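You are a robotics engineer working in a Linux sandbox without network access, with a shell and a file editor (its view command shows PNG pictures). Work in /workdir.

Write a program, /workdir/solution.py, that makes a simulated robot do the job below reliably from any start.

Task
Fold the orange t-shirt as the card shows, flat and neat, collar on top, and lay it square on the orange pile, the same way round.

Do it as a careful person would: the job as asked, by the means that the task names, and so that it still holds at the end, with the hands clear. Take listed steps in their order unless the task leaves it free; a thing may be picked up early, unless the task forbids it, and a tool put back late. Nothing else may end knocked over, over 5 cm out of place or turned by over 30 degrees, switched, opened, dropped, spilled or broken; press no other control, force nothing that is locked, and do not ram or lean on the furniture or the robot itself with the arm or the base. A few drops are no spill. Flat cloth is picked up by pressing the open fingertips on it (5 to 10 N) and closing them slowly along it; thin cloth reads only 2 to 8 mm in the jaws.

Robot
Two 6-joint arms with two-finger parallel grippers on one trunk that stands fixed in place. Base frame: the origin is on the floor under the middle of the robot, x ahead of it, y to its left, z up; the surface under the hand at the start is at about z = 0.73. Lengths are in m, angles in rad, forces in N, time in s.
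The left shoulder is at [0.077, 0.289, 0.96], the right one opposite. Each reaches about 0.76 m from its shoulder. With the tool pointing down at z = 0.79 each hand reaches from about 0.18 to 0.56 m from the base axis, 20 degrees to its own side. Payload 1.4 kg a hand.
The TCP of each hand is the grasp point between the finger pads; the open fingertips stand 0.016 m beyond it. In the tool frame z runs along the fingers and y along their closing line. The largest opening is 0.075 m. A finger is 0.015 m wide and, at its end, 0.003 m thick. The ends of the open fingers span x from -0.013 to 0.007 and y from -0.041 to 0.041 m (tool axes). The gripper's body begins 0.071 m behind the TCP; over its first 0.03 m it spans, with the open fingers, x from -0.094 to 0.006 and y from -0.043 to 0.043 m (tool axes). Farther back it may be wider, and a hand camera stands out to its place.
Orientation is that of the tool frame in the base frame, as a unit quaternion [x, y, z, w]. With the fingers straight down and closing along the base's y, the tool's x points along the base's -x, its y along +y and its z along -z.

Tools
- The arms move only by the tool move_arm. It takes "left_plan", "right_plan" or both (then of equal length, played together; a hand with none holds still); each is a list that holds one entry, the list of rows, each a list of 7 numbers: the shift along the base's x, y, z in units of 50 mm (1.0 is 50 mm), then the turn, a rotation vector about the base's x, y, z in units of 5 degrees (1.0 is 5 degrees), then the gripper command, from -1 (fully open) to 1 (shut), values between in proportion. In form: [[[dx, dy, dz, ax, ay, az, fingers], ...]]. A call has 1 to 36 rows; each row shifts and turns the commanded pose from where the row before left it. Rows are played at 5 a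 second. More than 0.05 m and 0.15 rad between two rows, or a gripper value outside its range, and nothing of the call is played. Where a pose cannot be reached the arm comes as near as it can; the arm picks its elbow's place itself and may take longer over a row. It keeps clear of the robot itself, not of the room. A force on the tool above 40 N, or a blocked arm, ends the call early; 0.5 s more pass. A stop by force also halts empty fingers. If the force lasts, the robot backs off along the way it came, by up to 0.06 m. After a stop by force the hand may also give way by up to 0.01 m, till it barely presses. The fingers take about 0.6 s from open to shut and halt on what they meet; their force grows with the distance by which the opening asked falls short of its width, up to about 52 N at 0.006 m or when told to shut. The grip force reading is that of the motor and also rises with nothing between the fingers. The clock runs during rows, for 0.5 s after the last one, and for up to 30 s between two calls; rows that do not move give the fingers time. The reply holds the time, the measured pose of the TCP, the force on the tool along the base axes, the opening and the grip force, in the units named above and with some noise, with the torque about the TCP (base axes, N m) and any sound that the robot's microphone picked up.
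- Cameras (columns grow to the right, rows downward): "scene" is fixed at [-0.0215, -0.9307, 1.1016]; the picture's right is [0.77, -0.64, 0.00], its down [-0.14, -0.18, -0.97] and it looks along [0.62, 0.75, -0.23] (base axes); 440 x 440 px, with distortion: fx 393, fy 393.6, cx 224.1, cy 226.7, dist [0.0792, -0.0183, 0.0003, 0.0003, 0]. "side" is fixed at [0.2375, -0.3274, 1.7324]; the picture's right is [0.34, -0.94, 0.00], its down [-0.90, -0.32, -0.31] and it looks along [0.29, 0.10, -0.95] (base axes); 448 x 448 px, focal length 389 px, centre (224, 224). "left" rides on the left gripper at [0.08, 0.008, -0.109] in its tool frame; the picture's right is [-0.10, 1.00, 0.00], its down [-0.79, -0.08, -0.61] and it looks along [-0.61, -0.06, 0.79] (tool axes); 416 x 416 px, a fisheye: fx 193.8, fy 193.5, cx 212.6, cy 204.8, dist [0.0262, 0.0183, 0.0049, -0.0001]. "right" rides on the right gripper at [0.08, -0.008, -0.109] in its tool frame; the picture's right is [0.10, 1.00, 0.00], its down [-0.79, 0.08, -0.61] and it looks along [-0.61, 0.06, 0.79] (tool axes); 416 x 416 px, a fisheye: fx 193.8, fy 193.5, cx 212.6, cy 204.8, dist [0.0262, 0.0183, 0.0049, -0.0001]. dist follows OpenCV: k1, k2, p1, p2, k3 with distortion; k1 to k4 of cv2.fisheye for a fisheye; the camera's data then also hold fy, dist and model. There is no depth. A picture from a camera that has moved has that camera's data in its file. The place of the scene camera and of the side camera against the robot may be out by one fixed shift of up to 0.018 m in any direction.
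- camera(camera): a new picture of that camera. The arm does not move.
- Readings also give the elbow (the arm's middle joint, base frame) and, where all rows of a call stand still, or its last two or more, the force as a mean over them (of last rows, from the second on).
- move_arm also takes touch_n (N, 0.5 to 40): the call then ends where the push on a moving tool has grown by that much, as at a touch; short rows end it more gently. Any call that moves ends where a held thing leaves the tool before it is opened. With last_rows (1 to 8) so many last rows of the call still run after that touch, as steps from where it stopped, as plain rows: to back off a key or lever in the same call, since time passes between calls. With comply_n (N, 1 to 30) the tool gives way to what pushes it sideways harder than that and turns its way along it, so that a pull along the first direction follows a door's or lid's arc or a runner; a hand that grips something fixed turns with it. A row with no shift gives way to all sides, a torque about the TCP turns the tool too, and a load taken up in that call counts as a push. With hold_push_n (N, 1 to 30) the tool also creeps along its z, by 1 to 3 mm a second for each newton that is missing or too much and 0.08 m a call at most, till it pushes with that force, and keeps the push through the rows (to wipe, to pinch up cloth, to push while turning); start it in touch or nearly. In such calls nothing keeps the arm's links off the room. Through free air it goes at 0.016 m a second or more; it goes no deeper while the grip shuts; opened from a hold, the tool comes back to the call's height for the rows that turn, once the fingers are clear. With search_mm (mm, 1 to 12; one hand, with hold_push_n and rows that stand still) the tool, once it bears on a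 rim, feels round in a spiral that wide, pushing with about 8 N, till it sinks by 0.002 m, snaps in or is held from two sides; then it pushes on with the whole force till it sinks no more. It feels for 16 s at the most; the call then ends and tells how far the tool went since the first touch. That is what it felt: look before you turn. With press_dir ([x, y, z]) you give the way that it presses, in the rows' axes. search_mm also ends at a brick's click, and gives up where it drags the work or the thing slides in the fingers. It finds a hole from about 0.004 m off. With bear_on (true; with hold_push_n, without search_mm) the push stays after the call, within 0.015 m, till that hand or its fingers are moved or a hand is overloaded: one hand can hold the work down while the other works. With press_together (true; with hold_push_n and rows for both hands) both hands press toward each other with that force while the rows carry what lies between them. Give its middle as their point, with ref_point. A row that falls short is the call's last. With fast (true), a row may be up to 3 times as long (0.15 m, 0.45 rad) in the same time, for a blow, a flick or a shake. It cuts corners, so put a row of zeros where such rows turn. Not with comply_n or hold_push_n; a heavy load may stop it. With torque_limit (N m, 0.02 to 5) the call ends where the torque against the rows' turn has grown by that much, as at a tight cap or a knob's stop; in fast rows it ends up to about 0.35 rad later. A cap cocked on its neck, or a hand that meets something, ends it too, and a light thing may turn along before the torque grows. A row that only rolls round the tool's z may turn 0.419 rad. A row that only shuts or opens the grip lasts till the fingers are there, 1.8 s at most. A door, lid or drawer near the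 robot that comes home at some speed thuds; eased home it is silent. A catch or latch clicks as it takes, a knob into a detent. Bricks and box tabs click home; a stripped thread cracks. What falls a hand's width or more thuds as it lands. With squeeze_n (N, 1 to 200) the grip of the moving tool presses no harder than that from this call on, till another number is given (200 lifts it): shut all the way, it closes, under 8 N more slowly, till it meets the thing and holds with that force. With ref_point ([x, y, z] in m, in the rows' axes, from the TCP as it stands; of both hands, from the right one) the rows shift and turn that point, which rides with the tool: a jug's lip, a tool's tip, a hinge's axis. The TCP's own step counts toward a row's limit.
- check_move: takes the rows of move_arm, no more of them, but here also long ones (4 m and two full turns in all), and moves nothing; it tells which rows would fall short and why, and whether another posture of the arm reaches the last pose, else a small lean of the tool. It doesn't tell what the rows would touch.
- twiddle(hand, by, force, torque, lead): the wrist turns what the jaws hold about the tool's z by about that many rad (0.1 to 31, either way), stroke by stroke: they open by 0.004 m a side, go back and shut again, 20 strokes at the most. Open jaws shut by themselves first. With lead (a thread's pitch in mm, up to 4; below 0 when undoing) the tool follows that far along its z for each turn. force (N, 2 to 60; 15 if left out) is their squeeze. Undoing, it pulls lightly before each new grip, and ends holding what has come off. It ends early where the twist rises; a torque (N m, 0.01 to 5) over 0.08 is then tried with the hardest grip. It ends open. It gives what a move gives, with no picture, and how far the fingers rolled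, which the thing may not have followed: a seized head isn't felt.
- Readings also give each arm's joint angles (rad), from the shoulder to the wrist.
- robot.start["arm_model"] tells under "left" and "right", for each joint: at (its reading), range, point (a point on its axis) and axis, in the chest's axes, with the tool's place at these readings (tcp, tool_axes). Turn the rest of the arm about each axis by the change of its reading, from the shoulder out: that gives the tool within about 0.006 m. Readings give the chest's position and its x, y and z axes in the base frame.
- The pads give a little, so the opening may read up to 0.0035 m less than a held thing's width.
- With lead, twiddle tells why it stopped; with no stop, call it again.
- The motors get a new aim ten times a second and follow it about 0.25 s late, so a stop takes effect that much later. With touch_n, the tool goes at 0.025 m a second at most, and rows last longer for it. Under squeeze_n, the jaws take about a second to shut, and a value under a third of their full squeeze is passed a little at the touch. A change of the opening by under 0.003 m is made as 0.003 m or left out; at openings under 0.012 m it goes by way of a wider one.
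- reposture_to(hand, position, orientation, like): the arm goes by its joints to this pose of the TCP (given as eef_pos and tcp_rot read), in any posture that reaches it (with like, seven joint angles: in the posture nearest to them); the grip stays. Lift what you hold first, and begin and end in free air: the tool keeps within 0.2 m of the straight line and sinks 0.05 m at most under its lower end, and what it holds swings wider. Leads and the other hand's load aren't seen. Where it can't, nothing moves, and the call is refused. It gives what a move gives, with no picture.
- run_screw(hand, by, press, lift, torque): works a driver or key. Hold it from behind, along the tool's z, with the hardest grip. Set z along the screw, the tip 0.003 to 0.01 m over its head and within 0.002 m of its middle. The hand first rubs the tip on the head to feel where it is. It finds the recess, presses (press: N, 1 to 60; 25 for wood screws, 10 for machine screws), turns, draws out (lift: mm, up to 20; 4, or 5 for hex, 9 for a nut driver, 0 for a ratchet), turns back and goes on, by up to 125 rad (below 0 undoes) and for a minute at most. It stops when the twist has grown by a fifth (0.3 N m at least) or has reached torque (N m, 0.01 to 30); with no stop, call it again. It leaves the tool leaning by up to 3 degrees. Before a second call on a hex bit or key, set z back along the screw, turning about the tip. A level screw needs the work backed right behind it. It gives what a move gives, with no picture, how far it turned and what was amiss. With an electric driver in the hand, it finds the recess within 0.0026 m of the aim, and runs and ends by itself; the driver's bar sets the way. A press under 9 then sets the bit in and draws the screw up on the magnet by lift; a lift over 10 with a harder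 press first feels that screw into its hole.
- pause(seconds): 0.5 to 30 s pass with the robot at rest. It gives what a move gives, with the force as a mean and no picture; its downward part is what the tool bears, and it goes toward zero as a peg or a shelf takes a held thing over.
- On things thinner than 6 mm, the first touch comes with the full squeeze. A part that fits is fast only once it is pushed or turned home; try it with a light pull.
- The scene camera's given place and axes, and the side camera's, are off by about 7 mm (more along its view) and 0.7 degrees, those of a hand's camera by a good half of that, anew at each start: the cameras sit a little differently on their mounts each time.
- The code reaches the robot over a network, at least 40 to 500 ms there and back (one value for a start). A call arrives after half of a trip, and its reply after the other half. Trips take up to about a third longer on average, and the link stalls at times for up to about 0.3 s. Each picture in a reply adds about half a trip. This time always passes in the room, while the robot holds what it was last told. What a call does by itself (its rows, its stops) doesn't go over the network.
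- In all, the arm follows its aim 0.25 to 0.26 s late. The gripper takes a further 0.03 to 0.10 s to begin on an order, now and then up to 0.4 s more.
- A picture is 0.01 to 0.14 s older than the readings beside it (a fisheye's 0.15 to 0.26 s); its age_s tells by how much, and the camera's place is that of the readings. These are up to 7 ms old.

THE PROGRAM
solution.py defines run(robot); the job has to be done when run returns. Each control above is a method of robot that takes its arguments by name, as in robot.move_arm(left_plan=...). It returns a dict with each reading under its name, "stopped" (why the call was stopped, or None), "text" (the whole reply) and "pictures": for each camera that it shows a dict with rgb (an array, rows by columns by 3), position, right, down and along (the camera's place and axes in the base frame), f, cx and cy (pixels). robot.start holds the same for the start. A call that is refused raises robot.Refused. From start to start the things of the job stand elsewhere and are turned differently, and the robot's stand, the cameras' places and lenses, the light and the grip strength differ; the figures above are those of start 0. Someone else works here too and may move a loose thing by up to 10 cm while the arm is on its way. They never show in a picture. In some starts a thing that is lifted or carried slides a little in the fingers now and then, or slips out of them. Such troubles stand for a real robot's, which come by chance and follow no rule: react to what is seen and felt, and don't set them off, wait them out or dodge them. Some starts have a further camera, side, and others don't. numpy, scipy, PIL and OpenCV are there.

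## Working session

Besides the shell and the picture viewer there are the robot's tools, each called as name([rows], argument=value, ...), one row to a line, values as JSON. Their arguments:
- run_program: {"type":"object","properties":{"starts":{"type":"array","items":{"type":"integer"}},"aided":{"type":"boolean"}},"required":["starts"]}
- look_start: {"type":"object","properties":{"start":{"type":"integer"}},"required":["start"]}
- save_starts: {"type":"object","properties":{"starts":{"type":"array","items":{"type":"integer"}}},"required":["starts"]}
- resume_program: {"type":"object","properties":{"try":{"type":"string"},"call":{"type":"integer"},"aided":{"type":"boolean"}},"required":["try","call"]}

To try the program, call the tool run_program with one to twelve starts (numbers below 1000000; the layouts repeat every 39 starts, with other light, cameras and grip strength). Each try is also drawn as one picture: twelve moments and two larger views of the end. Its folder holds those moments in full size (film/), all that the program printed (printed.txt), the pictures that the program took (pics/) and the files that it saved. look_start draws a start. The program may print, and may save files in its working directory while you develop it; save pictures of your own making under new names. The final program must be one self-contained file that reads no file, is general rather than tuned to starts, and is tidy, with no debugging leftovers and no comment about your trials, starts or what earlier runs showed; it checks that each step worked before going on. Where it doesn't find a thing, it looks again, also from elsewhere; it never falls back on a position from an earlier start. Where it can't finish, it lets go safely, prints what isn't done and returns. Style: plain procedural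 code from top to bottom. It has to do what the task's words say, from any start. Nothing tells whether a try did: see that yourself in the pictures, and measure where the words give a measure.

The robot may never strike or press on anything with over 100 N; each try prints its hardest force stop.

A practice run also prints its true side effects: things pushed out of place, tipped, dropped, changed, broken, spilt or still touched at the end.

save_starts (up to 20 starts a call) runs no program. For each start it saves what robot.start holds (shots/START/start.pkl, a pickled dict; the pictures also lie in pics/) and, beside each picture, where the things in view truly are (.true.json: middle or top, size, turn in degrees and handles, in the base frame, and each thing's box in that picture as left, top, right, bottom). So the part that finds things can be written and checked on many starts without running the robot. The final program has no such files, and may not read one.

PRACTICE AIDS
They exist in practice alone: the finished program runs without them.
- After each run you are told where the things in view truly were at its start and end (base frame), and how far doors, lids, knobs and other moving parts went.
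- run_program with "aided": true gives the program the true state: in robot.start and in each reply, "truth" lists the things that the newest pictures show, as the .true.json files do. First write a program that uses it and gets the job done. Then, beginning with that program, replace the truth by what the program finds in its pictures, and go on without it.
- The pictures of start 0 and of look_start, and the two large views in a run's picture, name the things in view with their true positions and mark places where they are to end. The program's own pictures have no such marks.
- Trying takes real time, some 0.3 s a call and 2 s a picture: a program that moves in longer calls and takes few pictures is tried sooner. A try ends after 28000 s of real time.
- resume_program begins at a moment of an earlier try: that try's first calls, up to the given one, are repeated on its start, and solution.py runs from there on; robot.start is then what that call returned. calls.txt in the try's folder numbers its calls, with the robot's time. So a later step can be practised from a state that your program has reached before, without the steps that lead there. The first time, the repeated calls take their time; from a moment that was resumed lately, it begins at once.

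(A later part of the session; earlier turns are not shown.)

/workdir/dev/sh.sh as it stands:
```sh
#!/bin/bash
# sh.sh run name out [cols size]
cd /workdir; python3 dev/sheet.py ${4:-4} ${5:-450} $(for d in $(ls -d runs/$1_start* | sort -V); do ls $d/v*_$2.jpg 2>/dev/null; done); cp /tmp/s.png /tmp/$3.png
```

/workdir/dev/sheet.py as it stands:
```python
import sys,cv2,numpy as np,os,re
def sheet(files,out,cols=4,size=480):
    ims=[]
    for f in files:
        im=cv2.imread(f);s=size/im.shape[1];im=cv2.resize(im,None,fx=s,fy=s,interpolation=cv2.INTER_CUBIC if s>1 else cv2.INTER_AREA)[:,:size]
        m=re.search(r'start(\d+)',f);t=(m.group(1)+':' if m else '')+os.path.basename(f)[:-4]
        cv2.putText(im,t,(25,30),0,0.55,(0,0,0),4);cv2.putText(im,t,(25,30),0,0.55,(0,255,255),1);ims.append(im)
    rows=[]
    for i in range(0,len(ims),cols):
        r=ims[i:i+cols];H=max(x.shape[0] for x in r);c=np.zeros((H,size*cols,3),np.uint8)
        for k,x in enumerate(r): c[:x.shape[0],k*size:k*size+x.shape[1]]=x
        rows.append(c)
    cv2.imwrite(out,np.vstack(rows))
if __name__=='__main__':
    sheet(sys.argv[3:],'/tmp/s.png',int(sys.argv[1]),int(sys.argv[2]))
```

run_program(starts=[9,12,14,8,15,19,0,10,3,11,1,16], aided=true)

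```text
start 9: the program ran to its end; ended at 232 s after 115 calls; force stops 0; side effects: none; picture: runs/013_start9/film.png
truly, at the start (base frame, m): orange t-shirt middle [0.434, 0.0, 0.732], its own corners (two of the hem, then the upper outer ends) [[0.174, 0.182, 0.732], [0.174, -0.182, 0.733], [0.561, -0.275, 0.733], [0.561, 0.274, 0.733]], the middle of its top edge [0.658, 0.0, 0.732], 100% lying open; folded orange t-shirt middle [0.391, -0.419, 0.761], turned -77.0 degrees; folded orange t-shirt middle [0.391, -0.409, 0.74], turned -80.0 degrees; small brown beer bottle middle [0.38, 0.553, 0.8], turned -10.0 degrees; small green beer bottle middle [0.467, 0.553, 0.8], turned 60.0 degrees
truly, at the end (base frame, m): orange t-shirt middle [0.344, -0.43, 0.786], its own corners (two of the hem, then the upper outer ends) [[0.416, -0.376, 0.774], [0.455, -0.457, 0.773], [0.404, -0.363, 0.79], [0.392, -0.474, 0.79]], the middle of its top edge [0.478, -0.407, 0.773], 25% lying open; folded orange t-shirt middle [0.391, -0.419, 0.761], turned -77.0 degrees; folded orange t-shirt middle [0.391, -0.409, 0.74], turned -80.0 degrees; folding card middle [0.728, -0.427, 0.863], turned -90.0 degrees; small brown beer bottle middle [0.38, 0.553, 0.8], turned -10.0 degrees; small green beer bottle middle [0.467, 0.553, 0.8], turned 60.0 degrees

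start 12: the program ran to its end; ended at 241 s after 114 calls; force stops 0; side effects: none; picture: runs/013_start12/film.png
truly, at the start (base frame, m): orange t-shirt middle [0.434, 0.0, 0.732], its own corners (two of the hem, then the upper outer ends) [[0.174, 0.182, 0.732], [0.174, -0.182, 0.733], [0.561, -0.275, 0.733], [0.561, 0.274, 0.733]], the middle of its top edge [0.658, 0.0, 0.732], 100% lying open; folded orange t-shirt middle [0.317, -0.372, 0.761], turned -89.0 degrees; folded orange t-shirt middle [0.314, -0.369, 0.74], turned -91.0 degrees; small brown beer bottle middle [0.38, 0.553, 0.8], turned -10.0 degrees; small green beer bottle middle [0.467, 0.553, 0.8], turned 60.0 degrees
truly, at the end (base frame, m): orange t-shirt middle [0.296, -0.381, 0.789], its own corners (two of the hem, then the upper outer ends) [[0.366, -0.391, 0.777], [0.395, -0.389, 0.778], [0.329, -0.322, 0.798], [0.326, -0.392, 0.794]], the middle of its top edge [0.412, -0.379, 0.776], 25% lying open; folded orange t-shirt middle [0.32, -0.37, 0.761], turned -90.0 degrees; folded orange t-shirt middle [0.317, -0.367, 0.74], turned -92.0 degrees; folding card middle [0.721, -0.423, 0.863], turned -93.0 degrees; small brown beer bottle middle [0.38, 0.553, 0.8], turned -10.0 degrees; small green beer bottle middle [0.467, 0.553, 0.8], turned 60.0 degrees

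start 14: the program ran to its end; ended at 227 s after 112 calls; force stops 0; side effects: none; picture: runs/013_start14/film.png
truly, at the start (base frame, m): orange t-shirt middle [0.434, 0.0, 0.732], its own corners (two of the hem, then the upper outer ends) [[0.174, 0.182, 0.732], [0.174, -0.182, 0.733], [0.561, -0.275, 0.733], [0.561, 0.274, 0.733]], the middle of its top edge [0.658, 0.0, 0.732], 100% lying open; folded orange t-shirt middle [0.33, -0.386, 0.761], turned -75.0 degrees; folded orange t-shirt middle [0.329, -0.377, 0.74], turned -77.0 degrees
truly, at the end (base frame, m): orange t-shirt middle [0.295, -0.393, 0.787], its own corners (two of the hem, then the upper outer ends) [[0.34, -0.326, 0.773], [0.409, -0.432, 0.773], [0.357, -0.346, 0.78], [0.318, -0.412, 0.777]], the middle of its top edge [0.422, -0.347, 0.776], 27% lying open; folded orange t-shirt middle [0.33, -0.386, 0.761], turned -75.0 degrees; folded orange t-shirt middle [0.329, -0.377, 0.74], turned -77.0 degrees; folding card middle [0.719, -0.421, 0.863], turned -90.0 degrees; small brown beer bottle middle [0.38, 0.553, 0.8], turned -10.0 degrees; small green beer bottle middle [0.467, 0.553, 0.8], turned 60.0 degrees

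start 8: the program ran to its end; ended at 271 s after 116 calls; force stops 0; side effects: none; picture: runs/013_start8/film.png
truly, at the start (base frame, m): orange t-shirt middle [0.484, 0.05, 0.732], its own corners (two of the hem, then the upper outer ends) [[0.224, 0.232, 0.732], [0.224, -0.132, 0.733], [0.611, -0.224, 0.733], [0.611, 0.324, 0.733]], the middle of its top edge [0.708, 0.05, 0.732], 100% lying open; folded orange t-shirt middle [0.394, -0.347, 0.761], turned -75.0 degrees; folded orange t-shirt middle [0.393, -0.338, 0.74], turned -78.0 degrees
truly, at the end (base frame, m): orange t-shirt middle [0.384, -0.365, 0.792], its own corners (two of the hem, then the upper outer ends) [[0.422, -0.275, 0.799], [0.471, -0.363, 0.81], [0.375, -0.312, 0.815], [0.375, -0.335, 0.801]], the middle of its top edge [0.436, -0.389, 0.827], 22% lying open; folded orange t-shirt middle [0.395, -0.347, 0.761], turned -75.0 degrees; folded orange t-shirt middle [0.393, -0.338, 0.74], turned -78.0 degrees; folding card middle [0.784, -0.38, 0.863], turned -90.0 degrees

start 15: the program ran to its end; ended at 214 s after 115 calls; force stops 0; side effects: none; picture: runs/013_start15/film.png
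truly, at the start (base frame, m): orange t-shirt middle [0.434, 0.0, 0.732], its own corners (two of the hem, then the upper outer ends) [[0.174, 0.182, 0.732], [0.174, -0.182, 0.733], [0.561, -0.275, 0.733], [0.561, 0.274, 0.733]], the middle of its top edge [0.658, 0.0, 0.732], 100% lying open; folded orange t-shirt middle [0.317, -0.371, 0.761], turned -85.0 degrees; folded orange t-shirt middle [0.317, -0.365, 0.74], turned -88.0 degrees; small brown beer bottle middle [0.38, 0.553, 0.8], turned -10.0 degrees; small green beer bottle middle [0.467, 0.553, 0.8], turned 60.0 degrees
truly, at the end (base frame, m): orange t-shirt middle [0.284, -0.426, 0.792], its own corners (two of the hem, then the upper outer ends) [[0.355, -0.318, 0.775], [0.384, -0.381, 0.784], [0.266, -0.458, 0.818], [0.327, -0.441, 0.788]], the middle of its top edge [0.326, -0.5, 0.795], 23% lying open; folded orange t-shirt middle [0.317, -0.371, 0.761], turned -85.0 degrees; folded orange t-shirt middle [0.317, -0.365, 0.74], turned -88.0 degrees; folding card middle [0.731, -0.429, 0.863], turned -92.0 degrees; small brown beer bottle middle [0.38, 0.553, 0.8], turned -10.0 degrees; small green beer bottle middle [0.467, 0.553, 0.8], turned 60.0 degrees

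start 19: the program ran to its end; ended at 251 s after 118 calls; force stops 0; side effects: none; picture: runs/013_start19/film.png
truly, at the start (base frame, m): orange t-shirt middle [0.434, 0.0, 0.732], its own corners (two of the hem, then the upper outer ends) [[0.174, 0.182, 0.732], [0.174, -0.182, 0.733], [0.561, -0.275, 0.733], [0.561, 0.274, 0.733]], the middle of its top edge [0.658, 0.0, 0.732], 100% lying open; folded orange t-shirt middle [0.347, -0.402, 0.761], turned -91.0 degrees; folded orange t-shirt middle [0.345, -0.399, 0.74], turned -93.0 degrees
truly, at the end (base frame, m): orange t-shirt middle [0.335, -0.41, 0.787], its own corners (two of the hem, then the upper outer ends) [[0.45, -0.366, 0.79], [0.435, -0.441, 0.781], [0.36, -0.351, 0.788], [0.333, -0.396, 0.785]], the middle of its top edge [0.398, -0.412, 0.8], 25% lying open; folded orange t-shirt middle [0.347, -0.402, 0.761], turned -91.0 degrees; folded orange t-shirt middle [0.345, -0.399, 0.74], turned -93.0 degrees; folding card middle [0.726, -0.427, 0.863], turned -90.0 degrees; small brown beer bottle middle [0.38, 0.553, 0.8], turned -10.0 degrees; small green beer bottle middle [0.467, 0.553, 0.8], turned 60.0 degrees

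start 0: the program ran to its end; ended at 254 s after 115 calls; force stops 0; side effects: none; picture: runs/013_start0/film.png
truly, at the start (base frame, m): orange t-shirt middle [0.484, -0.05, 0.732], its own corners (two of the hem, then the upper outer ends) [[0.224, 0.132, 0.732], [0.224, -0.232, 0.733], [0.611, -0.325, 0.733], [0.611, 0.224, 0.733]], the middle of its top edge [0.708, -0.05, 0.732], 100% lying open; folded orange t-shirt middle [0.345, -0.417, 0.761], turned -88.0 degrees; folded orange t-shirt middle [0.342, -0.413, 0.74], turned -91.0 degrees
truly, at the end (base frame, m): orange t-shirt middle [0.33, -0.429, 0.786], its own corners (two of the hem, then the upper outer ends) [[0.435, -0.384, 0.789], [0.449, -0.433, 0.79], [0.33, -0.368, 0.791], [0.347, -0.458, 0.781]], the middle of its top edge [0.435, -0.413, 0.791], 25% lying open; folded orange t-shirt middle [0.345, -0.417, 0.761], turned -88.0 degrees; folded orange t-shirt middle [0.342, -0.413, 0.74], turned -91.0 degrees; small brown beer bottle middle [0.43, 0.503, 0.8], turned -10.0 degrees; small green beer bottle middle [0.517, 0.503, 0.8], turned 60.0 degrees; folding card middle [0.782, -0.447, 0.863], turned -92.0 degrees; small brown beer bottle middle [0.43, 0.589, 0.8], turned -50.0 degrees

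start 10: the program ran to its end; ended at 231 s after 117 calls; force stops 0; side effects: none; picture: runs/013_start10/film.png
truly, at the start (base frame, m): orange t-shirt middle [0.484, -0.1, 0.732], its own corners (two of the hem, then the upper outer ends) [[0.224, 0.082, 0.732], [0.224, -0.282, 0.733], [0.611, -0.375, 0.733], [0.611, 0.174, 0.733]], the middle of its top edge [0.708, -0.1, 0.732], 100% lying open; folded orange t-shirt middle [0.381, -0.475, 0.761], turned -82.0 degrees; folded orange t-shirt middle [0.381, -0.466, 0.74], turned -85.0 degrees; small brown beer bottle middle [0.43, 0.453, 0.8], turned -10.0 degrees
truly, at the end (base frame, m): orange t-shirt middle [0.356, -0.458, 0.79], its own corners (two of the hem, then the upper outer ends) [[0.328, -0.585, 0.773], [0.462, -0.468, 0.773], [0.368, -0.377, 0.785], [0.374, -0.429, 0.772]], the middle of its top edge [0.436, -0.432, 0.799], 22% lying open; folded orange t-shirt middle [0.381, -0.475, 0.761], turned -82.0 degrees; folded orange t-shirt middle [0.381, -0.466, 0.74], turned -85.0 degrees; folding card middle [0.76, -0.518, 0.863], turned -91.0 degrees; small brown beer bottle middle [0.43, 0.453, 0.8], turned -10.0 degrees; small green beer bottle middle [0.517, 0.453, 0.8], turned 60.0 degrees; small brown beer bottle middle [0.43, 0.539, 0.8], turned -50.0 degrees; caddy floor middle [0.31, 0.535, 0.759], turned -90.0 degrees; small green beer bottle middle [0.517, 0.539, 0.8], turned 20.0 degrees

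start 3: the program ran to its end; ended at 243 s after 115 calls; force stops 0; side effects: none; picture: runs/013_start3/film.png
truly, at the start (base frame, m): orange t-shirt middle [0.484, 0.1, 0.732], its own corners (two of the hem, then the upper outer ends) [[0.224, 0.282, 0.732], [0.224, -0.082, 0.733], [0.611, -0.175, 0.733], [0.611, 0.374, 0.733]], the middle of its top edge [0.708, 0.1, 0.732], 100% lying open; folded orange t-shirt middle [0.372, -0.257, 0.761], turned -95.0 degrees; folded orange t-shirt middle [0.369, -0.258, 0.74], turned -98.0 degrees; small brown beer bottle middle [0.43, 0.653, 0.8], turned -10.0 degrees
truly, at the end (base frame, m): orange t-shirt middle [0.346, -0.26, 0.786], its own corners (two of the hem, then the upper outer ends) [[0.446, -0.193, 0.775], [0.434, -0.329, 0.775], [0.412, -0.219, 0.791], [0.387, -0.277, 0.786]], the middle of its top edge [0.469, -0.292, 0.773], 27% lying open; folded orange t-shirt middle [0.372, -0.257, 0.761], turned -95.0 degrees; folded orange t-shirt middle [0.369, -0.258, 0.74], turned -98.0 degrees; folding card middle [0.77, -0.318, 0.863], turned -92.0 degrees

start 11: the program ran to its end; ended at 242 s after 116 calls; force stops 0; side effects: none; picture: runs/013_start11/film.png
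truly, at the start (base frame, m): orange t-shirt middle [0.484, 0.1, 0.732], its own corners (two of the hem, then the upper outer ends) [[0.224, 0.282, 0.732], [0.224, -0.082, 0.733], [0.611, -0.175, 0.733], [0.611, 0.374, 0.733]], the middle of its top edge [0.708, 0.1, 0.732], 100% lying open; folded orange t-shirt middle [0.449, -0.318, 0.761], turned -78.0 degrees; folded orange t-shirt middle [0.448, -0.309, 0.74], turned -81.0 degrees
truly, at the end (base frame, m): orange t-shirt middle [0.454, -0.33, 0.785], its own corners (two of the hem, then the upper outer ends) [[0.554, -0.262, 0.784], [0.575, -0.313, 0.791], [0.453, -0.27, 0.794], [0.437, -0.359, 0.78]], the middle of its top edge [0.552, -0.296, 0.781], 26% lying open; folded orange t-shirt middle [0.449, -0.318, 0.761], turned -78.0 degrees; folded orange t-shirt middle [0.448, -0.309, 0.74], turned -81.0 degrees; folding card middle [0.771, -0.323, 0.863], turned -90.0 degrees

start 1: the program ran to its end; ended at 235 s after 113 calls; force stops 0; side effects: none; picture: runs/013_start1/film.png
truly, at the start (base frame, m): orange t-shirt middle [0.434, -0.05, 0.732], its own corners (two of the hem, then the upper outer ends) [[0.174, 0.132, 0.732], [0.174, -0.232, 0.733], [0.561, -0.325, 0.733], [0.561, 0.224, 0.733]], the middle of its top edge [0.658, -0.05, 0.732], 100% lying open; folded orange t-shirt middle [0.351, -0.454, 0.761], turned -69.0 degrees; folded orange t-shirt middle [0.349, -0.448, 0.74], turned -71.0 degrees; small brown beer bottle middle [0.38, 0.503, 0.8], turned -10.0 degrees
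truly, at the end (base frame, m): orange t-shirt middle [0.335, -0.464, 0.786], its own corners (two of the hem, then the upper outer ends) [[0.384, -0.345, 0.778], [0.437, -0.554, 0.754], [0.403, -0.416, 0.773], [0.378, -0.473, 0.776]], the middle of its top edge [0.464, -0.407, 0.772], 30% lying open; folded orange t-shirt middle [0.351, -0.454, 0.761], turned -69.0 degrees; folded orange t-shirt middle [0.349, -0.448, 0.74], turned -71.0 degrees; folding card middle [0.703, -0.483, 0.863], turned -91.0 degrees; small brown beer bottle middle [0.38, 0.503, 0.8], turned -10.0 degrees; small green beer bottle middle [0.467, 0.503, 0.8], turned 60.0 degrees; small brown beer bottle middle [0.38, 0.589, 0.8], turned -50.0 degrees

start 16: the program ran to its end; ended at 251 s after 112 calls; force stops 0; side effects: none; picture: runs/013_start16/film.png
truly, at the start (base frame, m): orange t-shirt middle [0.484, -0.05, 0.732], its own corners (two of the hem, then the upper outer ends) [[0.224, 0.132, 0.732], [0.224, -0.232, 0.733], [0.611, -0.325, 0.733], [0.611, 0.224, 0.733]], the middle of its top edge [0.708, -0.05, 0.732], 100% lying open; folded orange t-shirt middle [0.37, -0.428, 0.761], turned -91.0 degrees; folded orange t-shirt middle [0.367, -0.426, 0.74], turned -93.0 degrees
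truly, at the end (base frame, m): orange t-shirt middle [0.368, -0.43, 0.788], its own corners (two of the hem, then the upper outer ends) [[0.486, -0.362, 0.794], [0.497, -0.462, 0.789], [0.375, -0.369, 0.8], [0.381, -0.459, 0.778]], the middle of its top edge [0.468, -0.436, 0.78], 25% lying open; folded orange t-shirt middle [0.37, -0.428, 0.761], turned -91.0 degrees; folded orange t-shirt middle [0.367, -0.426, 0.74], turned -93.0 degrees; folding card middle [0.773, -0.466, 0.863], turned -87.0 degrees; small brown beer bottle middle [0.43, 0.503, 0.8], turned -10.0 degrees; small green beer bottle middle [0.517, 0.503, 0.8], turned 60.0 degrees; small brown beer bottle middle [0.43, 0.589, 0.8], turned -50.0 degrees; caddy floor middle [0.31, 0.585, 0.759], turned -90.0 degrees
```

```bash
cd /workdir; dev/sh.sh 013 end a 4 450; for d in $(ls -d runs/013_start* | sort -V); do echo $d; grep -hE "^(VAR|HELD|MISSED|CORNERS|half|SHIFT)" $d/log.txt | cut -c1-170 | sed -n '1p;5,12p'; grep -hE "reach|stopped" $d/log.txt | cut -c1-260; done
```

```text
runs/013_start0
VAR O xe 0.695 HW 0.1015 hem 0.03 -0.014 final -0.01 0.05 0.02 0.021
CORNERS {'left': array([ 0.226 , -0.0837]), 'right': array([0.234 , 0.0773])} vL 0.0805 SHIFT 0.0
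HELD [('left', 0.0035, 34.0), ('right', 0.0049, 44.0)]
half 0.08093993201979338 off 0.000909824083715731
runs/013_start1
VAR F xe 0.695 HW 0.097 hem 0.045 -0.018 final -0.015 0.05 0 0.018
HELD [('left', 0.0043, 52.7), ('right', 0.004, 51.1)]
SHIFT 0.0 half 0.07793561790556391 off 0.002488066502262404
  t=215.9 w=1790 l [ 0.2245 -0.4184  0.8043] err[  3  -1 -62] F[-2  6  1] w0.0400 r [ 0.2775 -0.5608  0.7934] err[  5   6 -65] F[-3  2  0] w0.0403 stopped in row 5 (left hand): the arm was blocked (arm near the robot's body); the commanded pose is now the meas
  t=216.8 w=1797 l [ 0.2234 -0.4178  0.8034] err[  2   0 -63] F[ 2 -3  0] w0.0400 r [ 0.2759 -0.5664  0.8072] err[  3   0 -51] F[ 0  1 -2] w0.0403  left hand out of reach, approached as far as the arm can: row 1 (row 1: the arm would meet the robot's body; sho
runs/013_start3
VAR F xe 0.695 HW 0.093 hem 0.03 -0.006 final -0.015 0.05 0 0.018
HELD [('left', 0.0041, 50.4), ('right', 0.005, 49.7)]
SHIFT 0.0 half 0.07575955342671267 off 0.0054430834641107815
runs/013_start8
VAR O xe 0.68 HW 0.1015 hem 0.03 -0.014 final 0.003 0.05 0.0 0.021
CORNERS {'left': array([ 0.2234, -0.0828]), 'right': array([0.2379, 0.0782])} vL 0.0805 SHIFT 0.0
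HELD [('left', 0.0041, 55.2), ('right', 0.0049, 51.5)]
half 0.08040957205095765 off 0.004439944157097365
runs/013_start9
VAR F xe 0.695 HW 0.093 hem 0.03 -0.014 final -0.015 0.05 0 0.012
HELD [('left', 0.005, 50.0), ('right', 0.0043, 49.5)]
SHIFT 0.0 half 0.08549188594276191 off 0.0014979891725262475
runs/013_start10
VAR O xe 0.68 HW 0.1015 hem 0.045 -0.018 final 0.003 0.05 0.02 0.021
CORNERS {'left': array([ 0.2434, -0.0593]), 'right': array([0.2385, 0.0807])} vL 0.05949999999999998 SHIFT 0.04600000000000004
HELD [('left', 0.0025, 32.3), ('right', 0.0054, 39.1)]
half 0.06856825764323321 off 0.012519489685824697
runs/013_start11
VAR O xe 0.68 HW 0.1015 hem 0.03 -0.014 final 0.003 0.04 0.02 0.021
CORNERS {'left': array([ 0.2314, -0.0789]), 'right': array([0.2314, 0.0821])} vL 0.0805 SHIFT 0.0
HELD [('left', 0.0037, 54.1), ('right', 0.0048, 54.1)]
half 0.0803584093430488 off 0.0013846169114876392
runs/013_start12
VAR O xe 0.68 HW 0.1015 hem 0.045 -0.018 final -0.01 0.05 0.0 0.021
CORNERS {'left': array([ 0.232 , -0.0808]), 'right': array([0.2346, 0.0802])} vL 0.0805 SHIFT 0.0
HELD [('left', 0.0029, 21.1), ('right', 0.0046, 50.2)]
half 0.07964312855498586 off 0.00105481781476473
runs/013_start14
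VAR F xe 0.695 HW 0.097 hem 0.03 -0.006 final -0.015 0.05 0 0.012
HELD [('left', 0.0048, 50.0), ('right', 0.0039, 17.1)]
SHIFT 0.0 half 0.08781475622777017 off 0.003063551274334844
  t=189.2 w=1446 l [0.4389 0.0427 0.7405] err[  3 -10   3] F[0 1 3] w0.0104 r [ 0.5029 -0.1101  0.7364] err[-6 -1 -2] F[3 0 2] w0.0101 stopped in row 4 (left hand): the held thing left the tool; the commanded pose is now the measured one
runs/013_start15
VAR O xe 0.695 HW 0.1015 hem 0.045 -0.018 final 0.003 0.04 0.0 0.021
CORNERS {'left': array([ 0.2356, -0.08  ]), 'right': array([0.242, 0.081])} vL 0.0805 SHIFT 0.0
HELD [('left', 0.0019, 51.7), ('right', 0.0035, 52.4)]
half 0.07684460691897027 off 0.005687589502577011
runs/013_start16
VAR O xe 0.68 HW 0.1015 hem 0.03 -0.006 final -0.005 0.06 0.02 0.021
CORNERS {'left': array([ 0.223 , -0.0809]), 'right': array([0.2361, 0.0801])} vL 0.0805 SHIFT 0.0
HELD [('left', 0.0045, 59.8), ('right', 0.0067, 27.0)]
half 0.0795358884539738 off 0.002428080443370272
runs/013_start19
VAR O xe 0.68 HW 0.1015 hem 0.03 -0.006 final -0.005 0.06 0.0 0.021
CORNERS {'left': array([ 0.225 , -0.0858]), 'right': array([0.241 , 0.0752])} vL 0.0805 SHIFT 0.0
HELD [('left', 0.0061, 18.3), ('right', 0.0046, 53.8)]
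half 0.07501854533898875 off 0.007671066426870241
  t=59.1 w=268 l [0.3705 0.3257 0.7344] err[2 1 1] F[-1 -1  4] w0.0078 r [ 0.3687 -0.1193  0.7363] err[ 0 -2  3] F[0 0 4] w0.0071 stopped in row 4 (left hand): the held thing left the tool; the commanded pose is now the measured one
```

View /tmp/a.png

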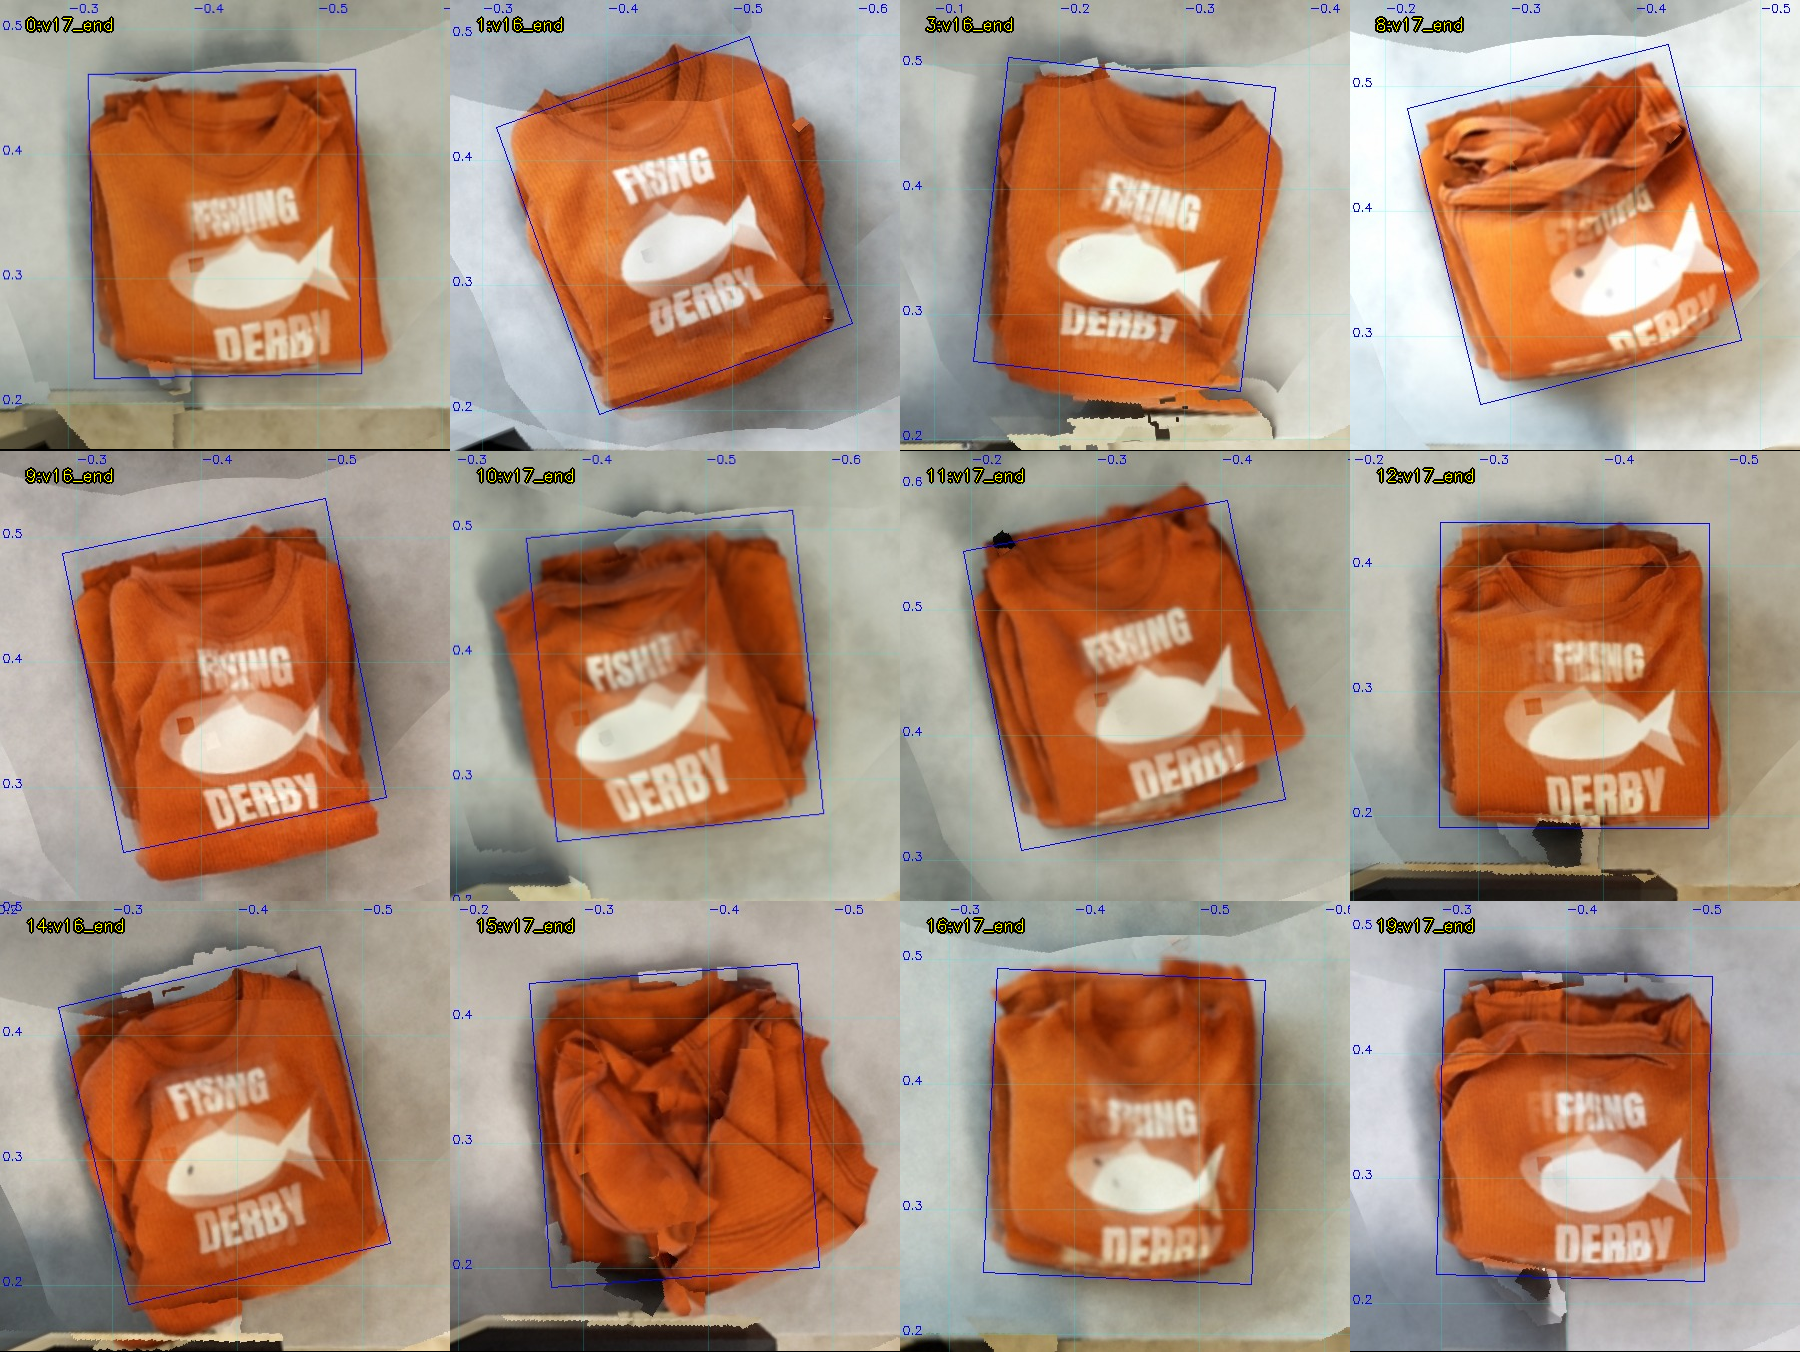

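```bash
cd /workdir && dev/sh.sh 013 flipped a 6 320; dev/sh.sh 013 strip b 6 320; dev/sh.sh 013 packet c 6 320; python3 - <<'E'
import cv2,numpy as np
cv2.imwrite('/tmp/a.png',np.vstack([cv2.imread('/tmp/%s.png'%k) for k in 'abc']))
E
dev/sh.sh 013 round b 4 420
```

```text
(no output)
```

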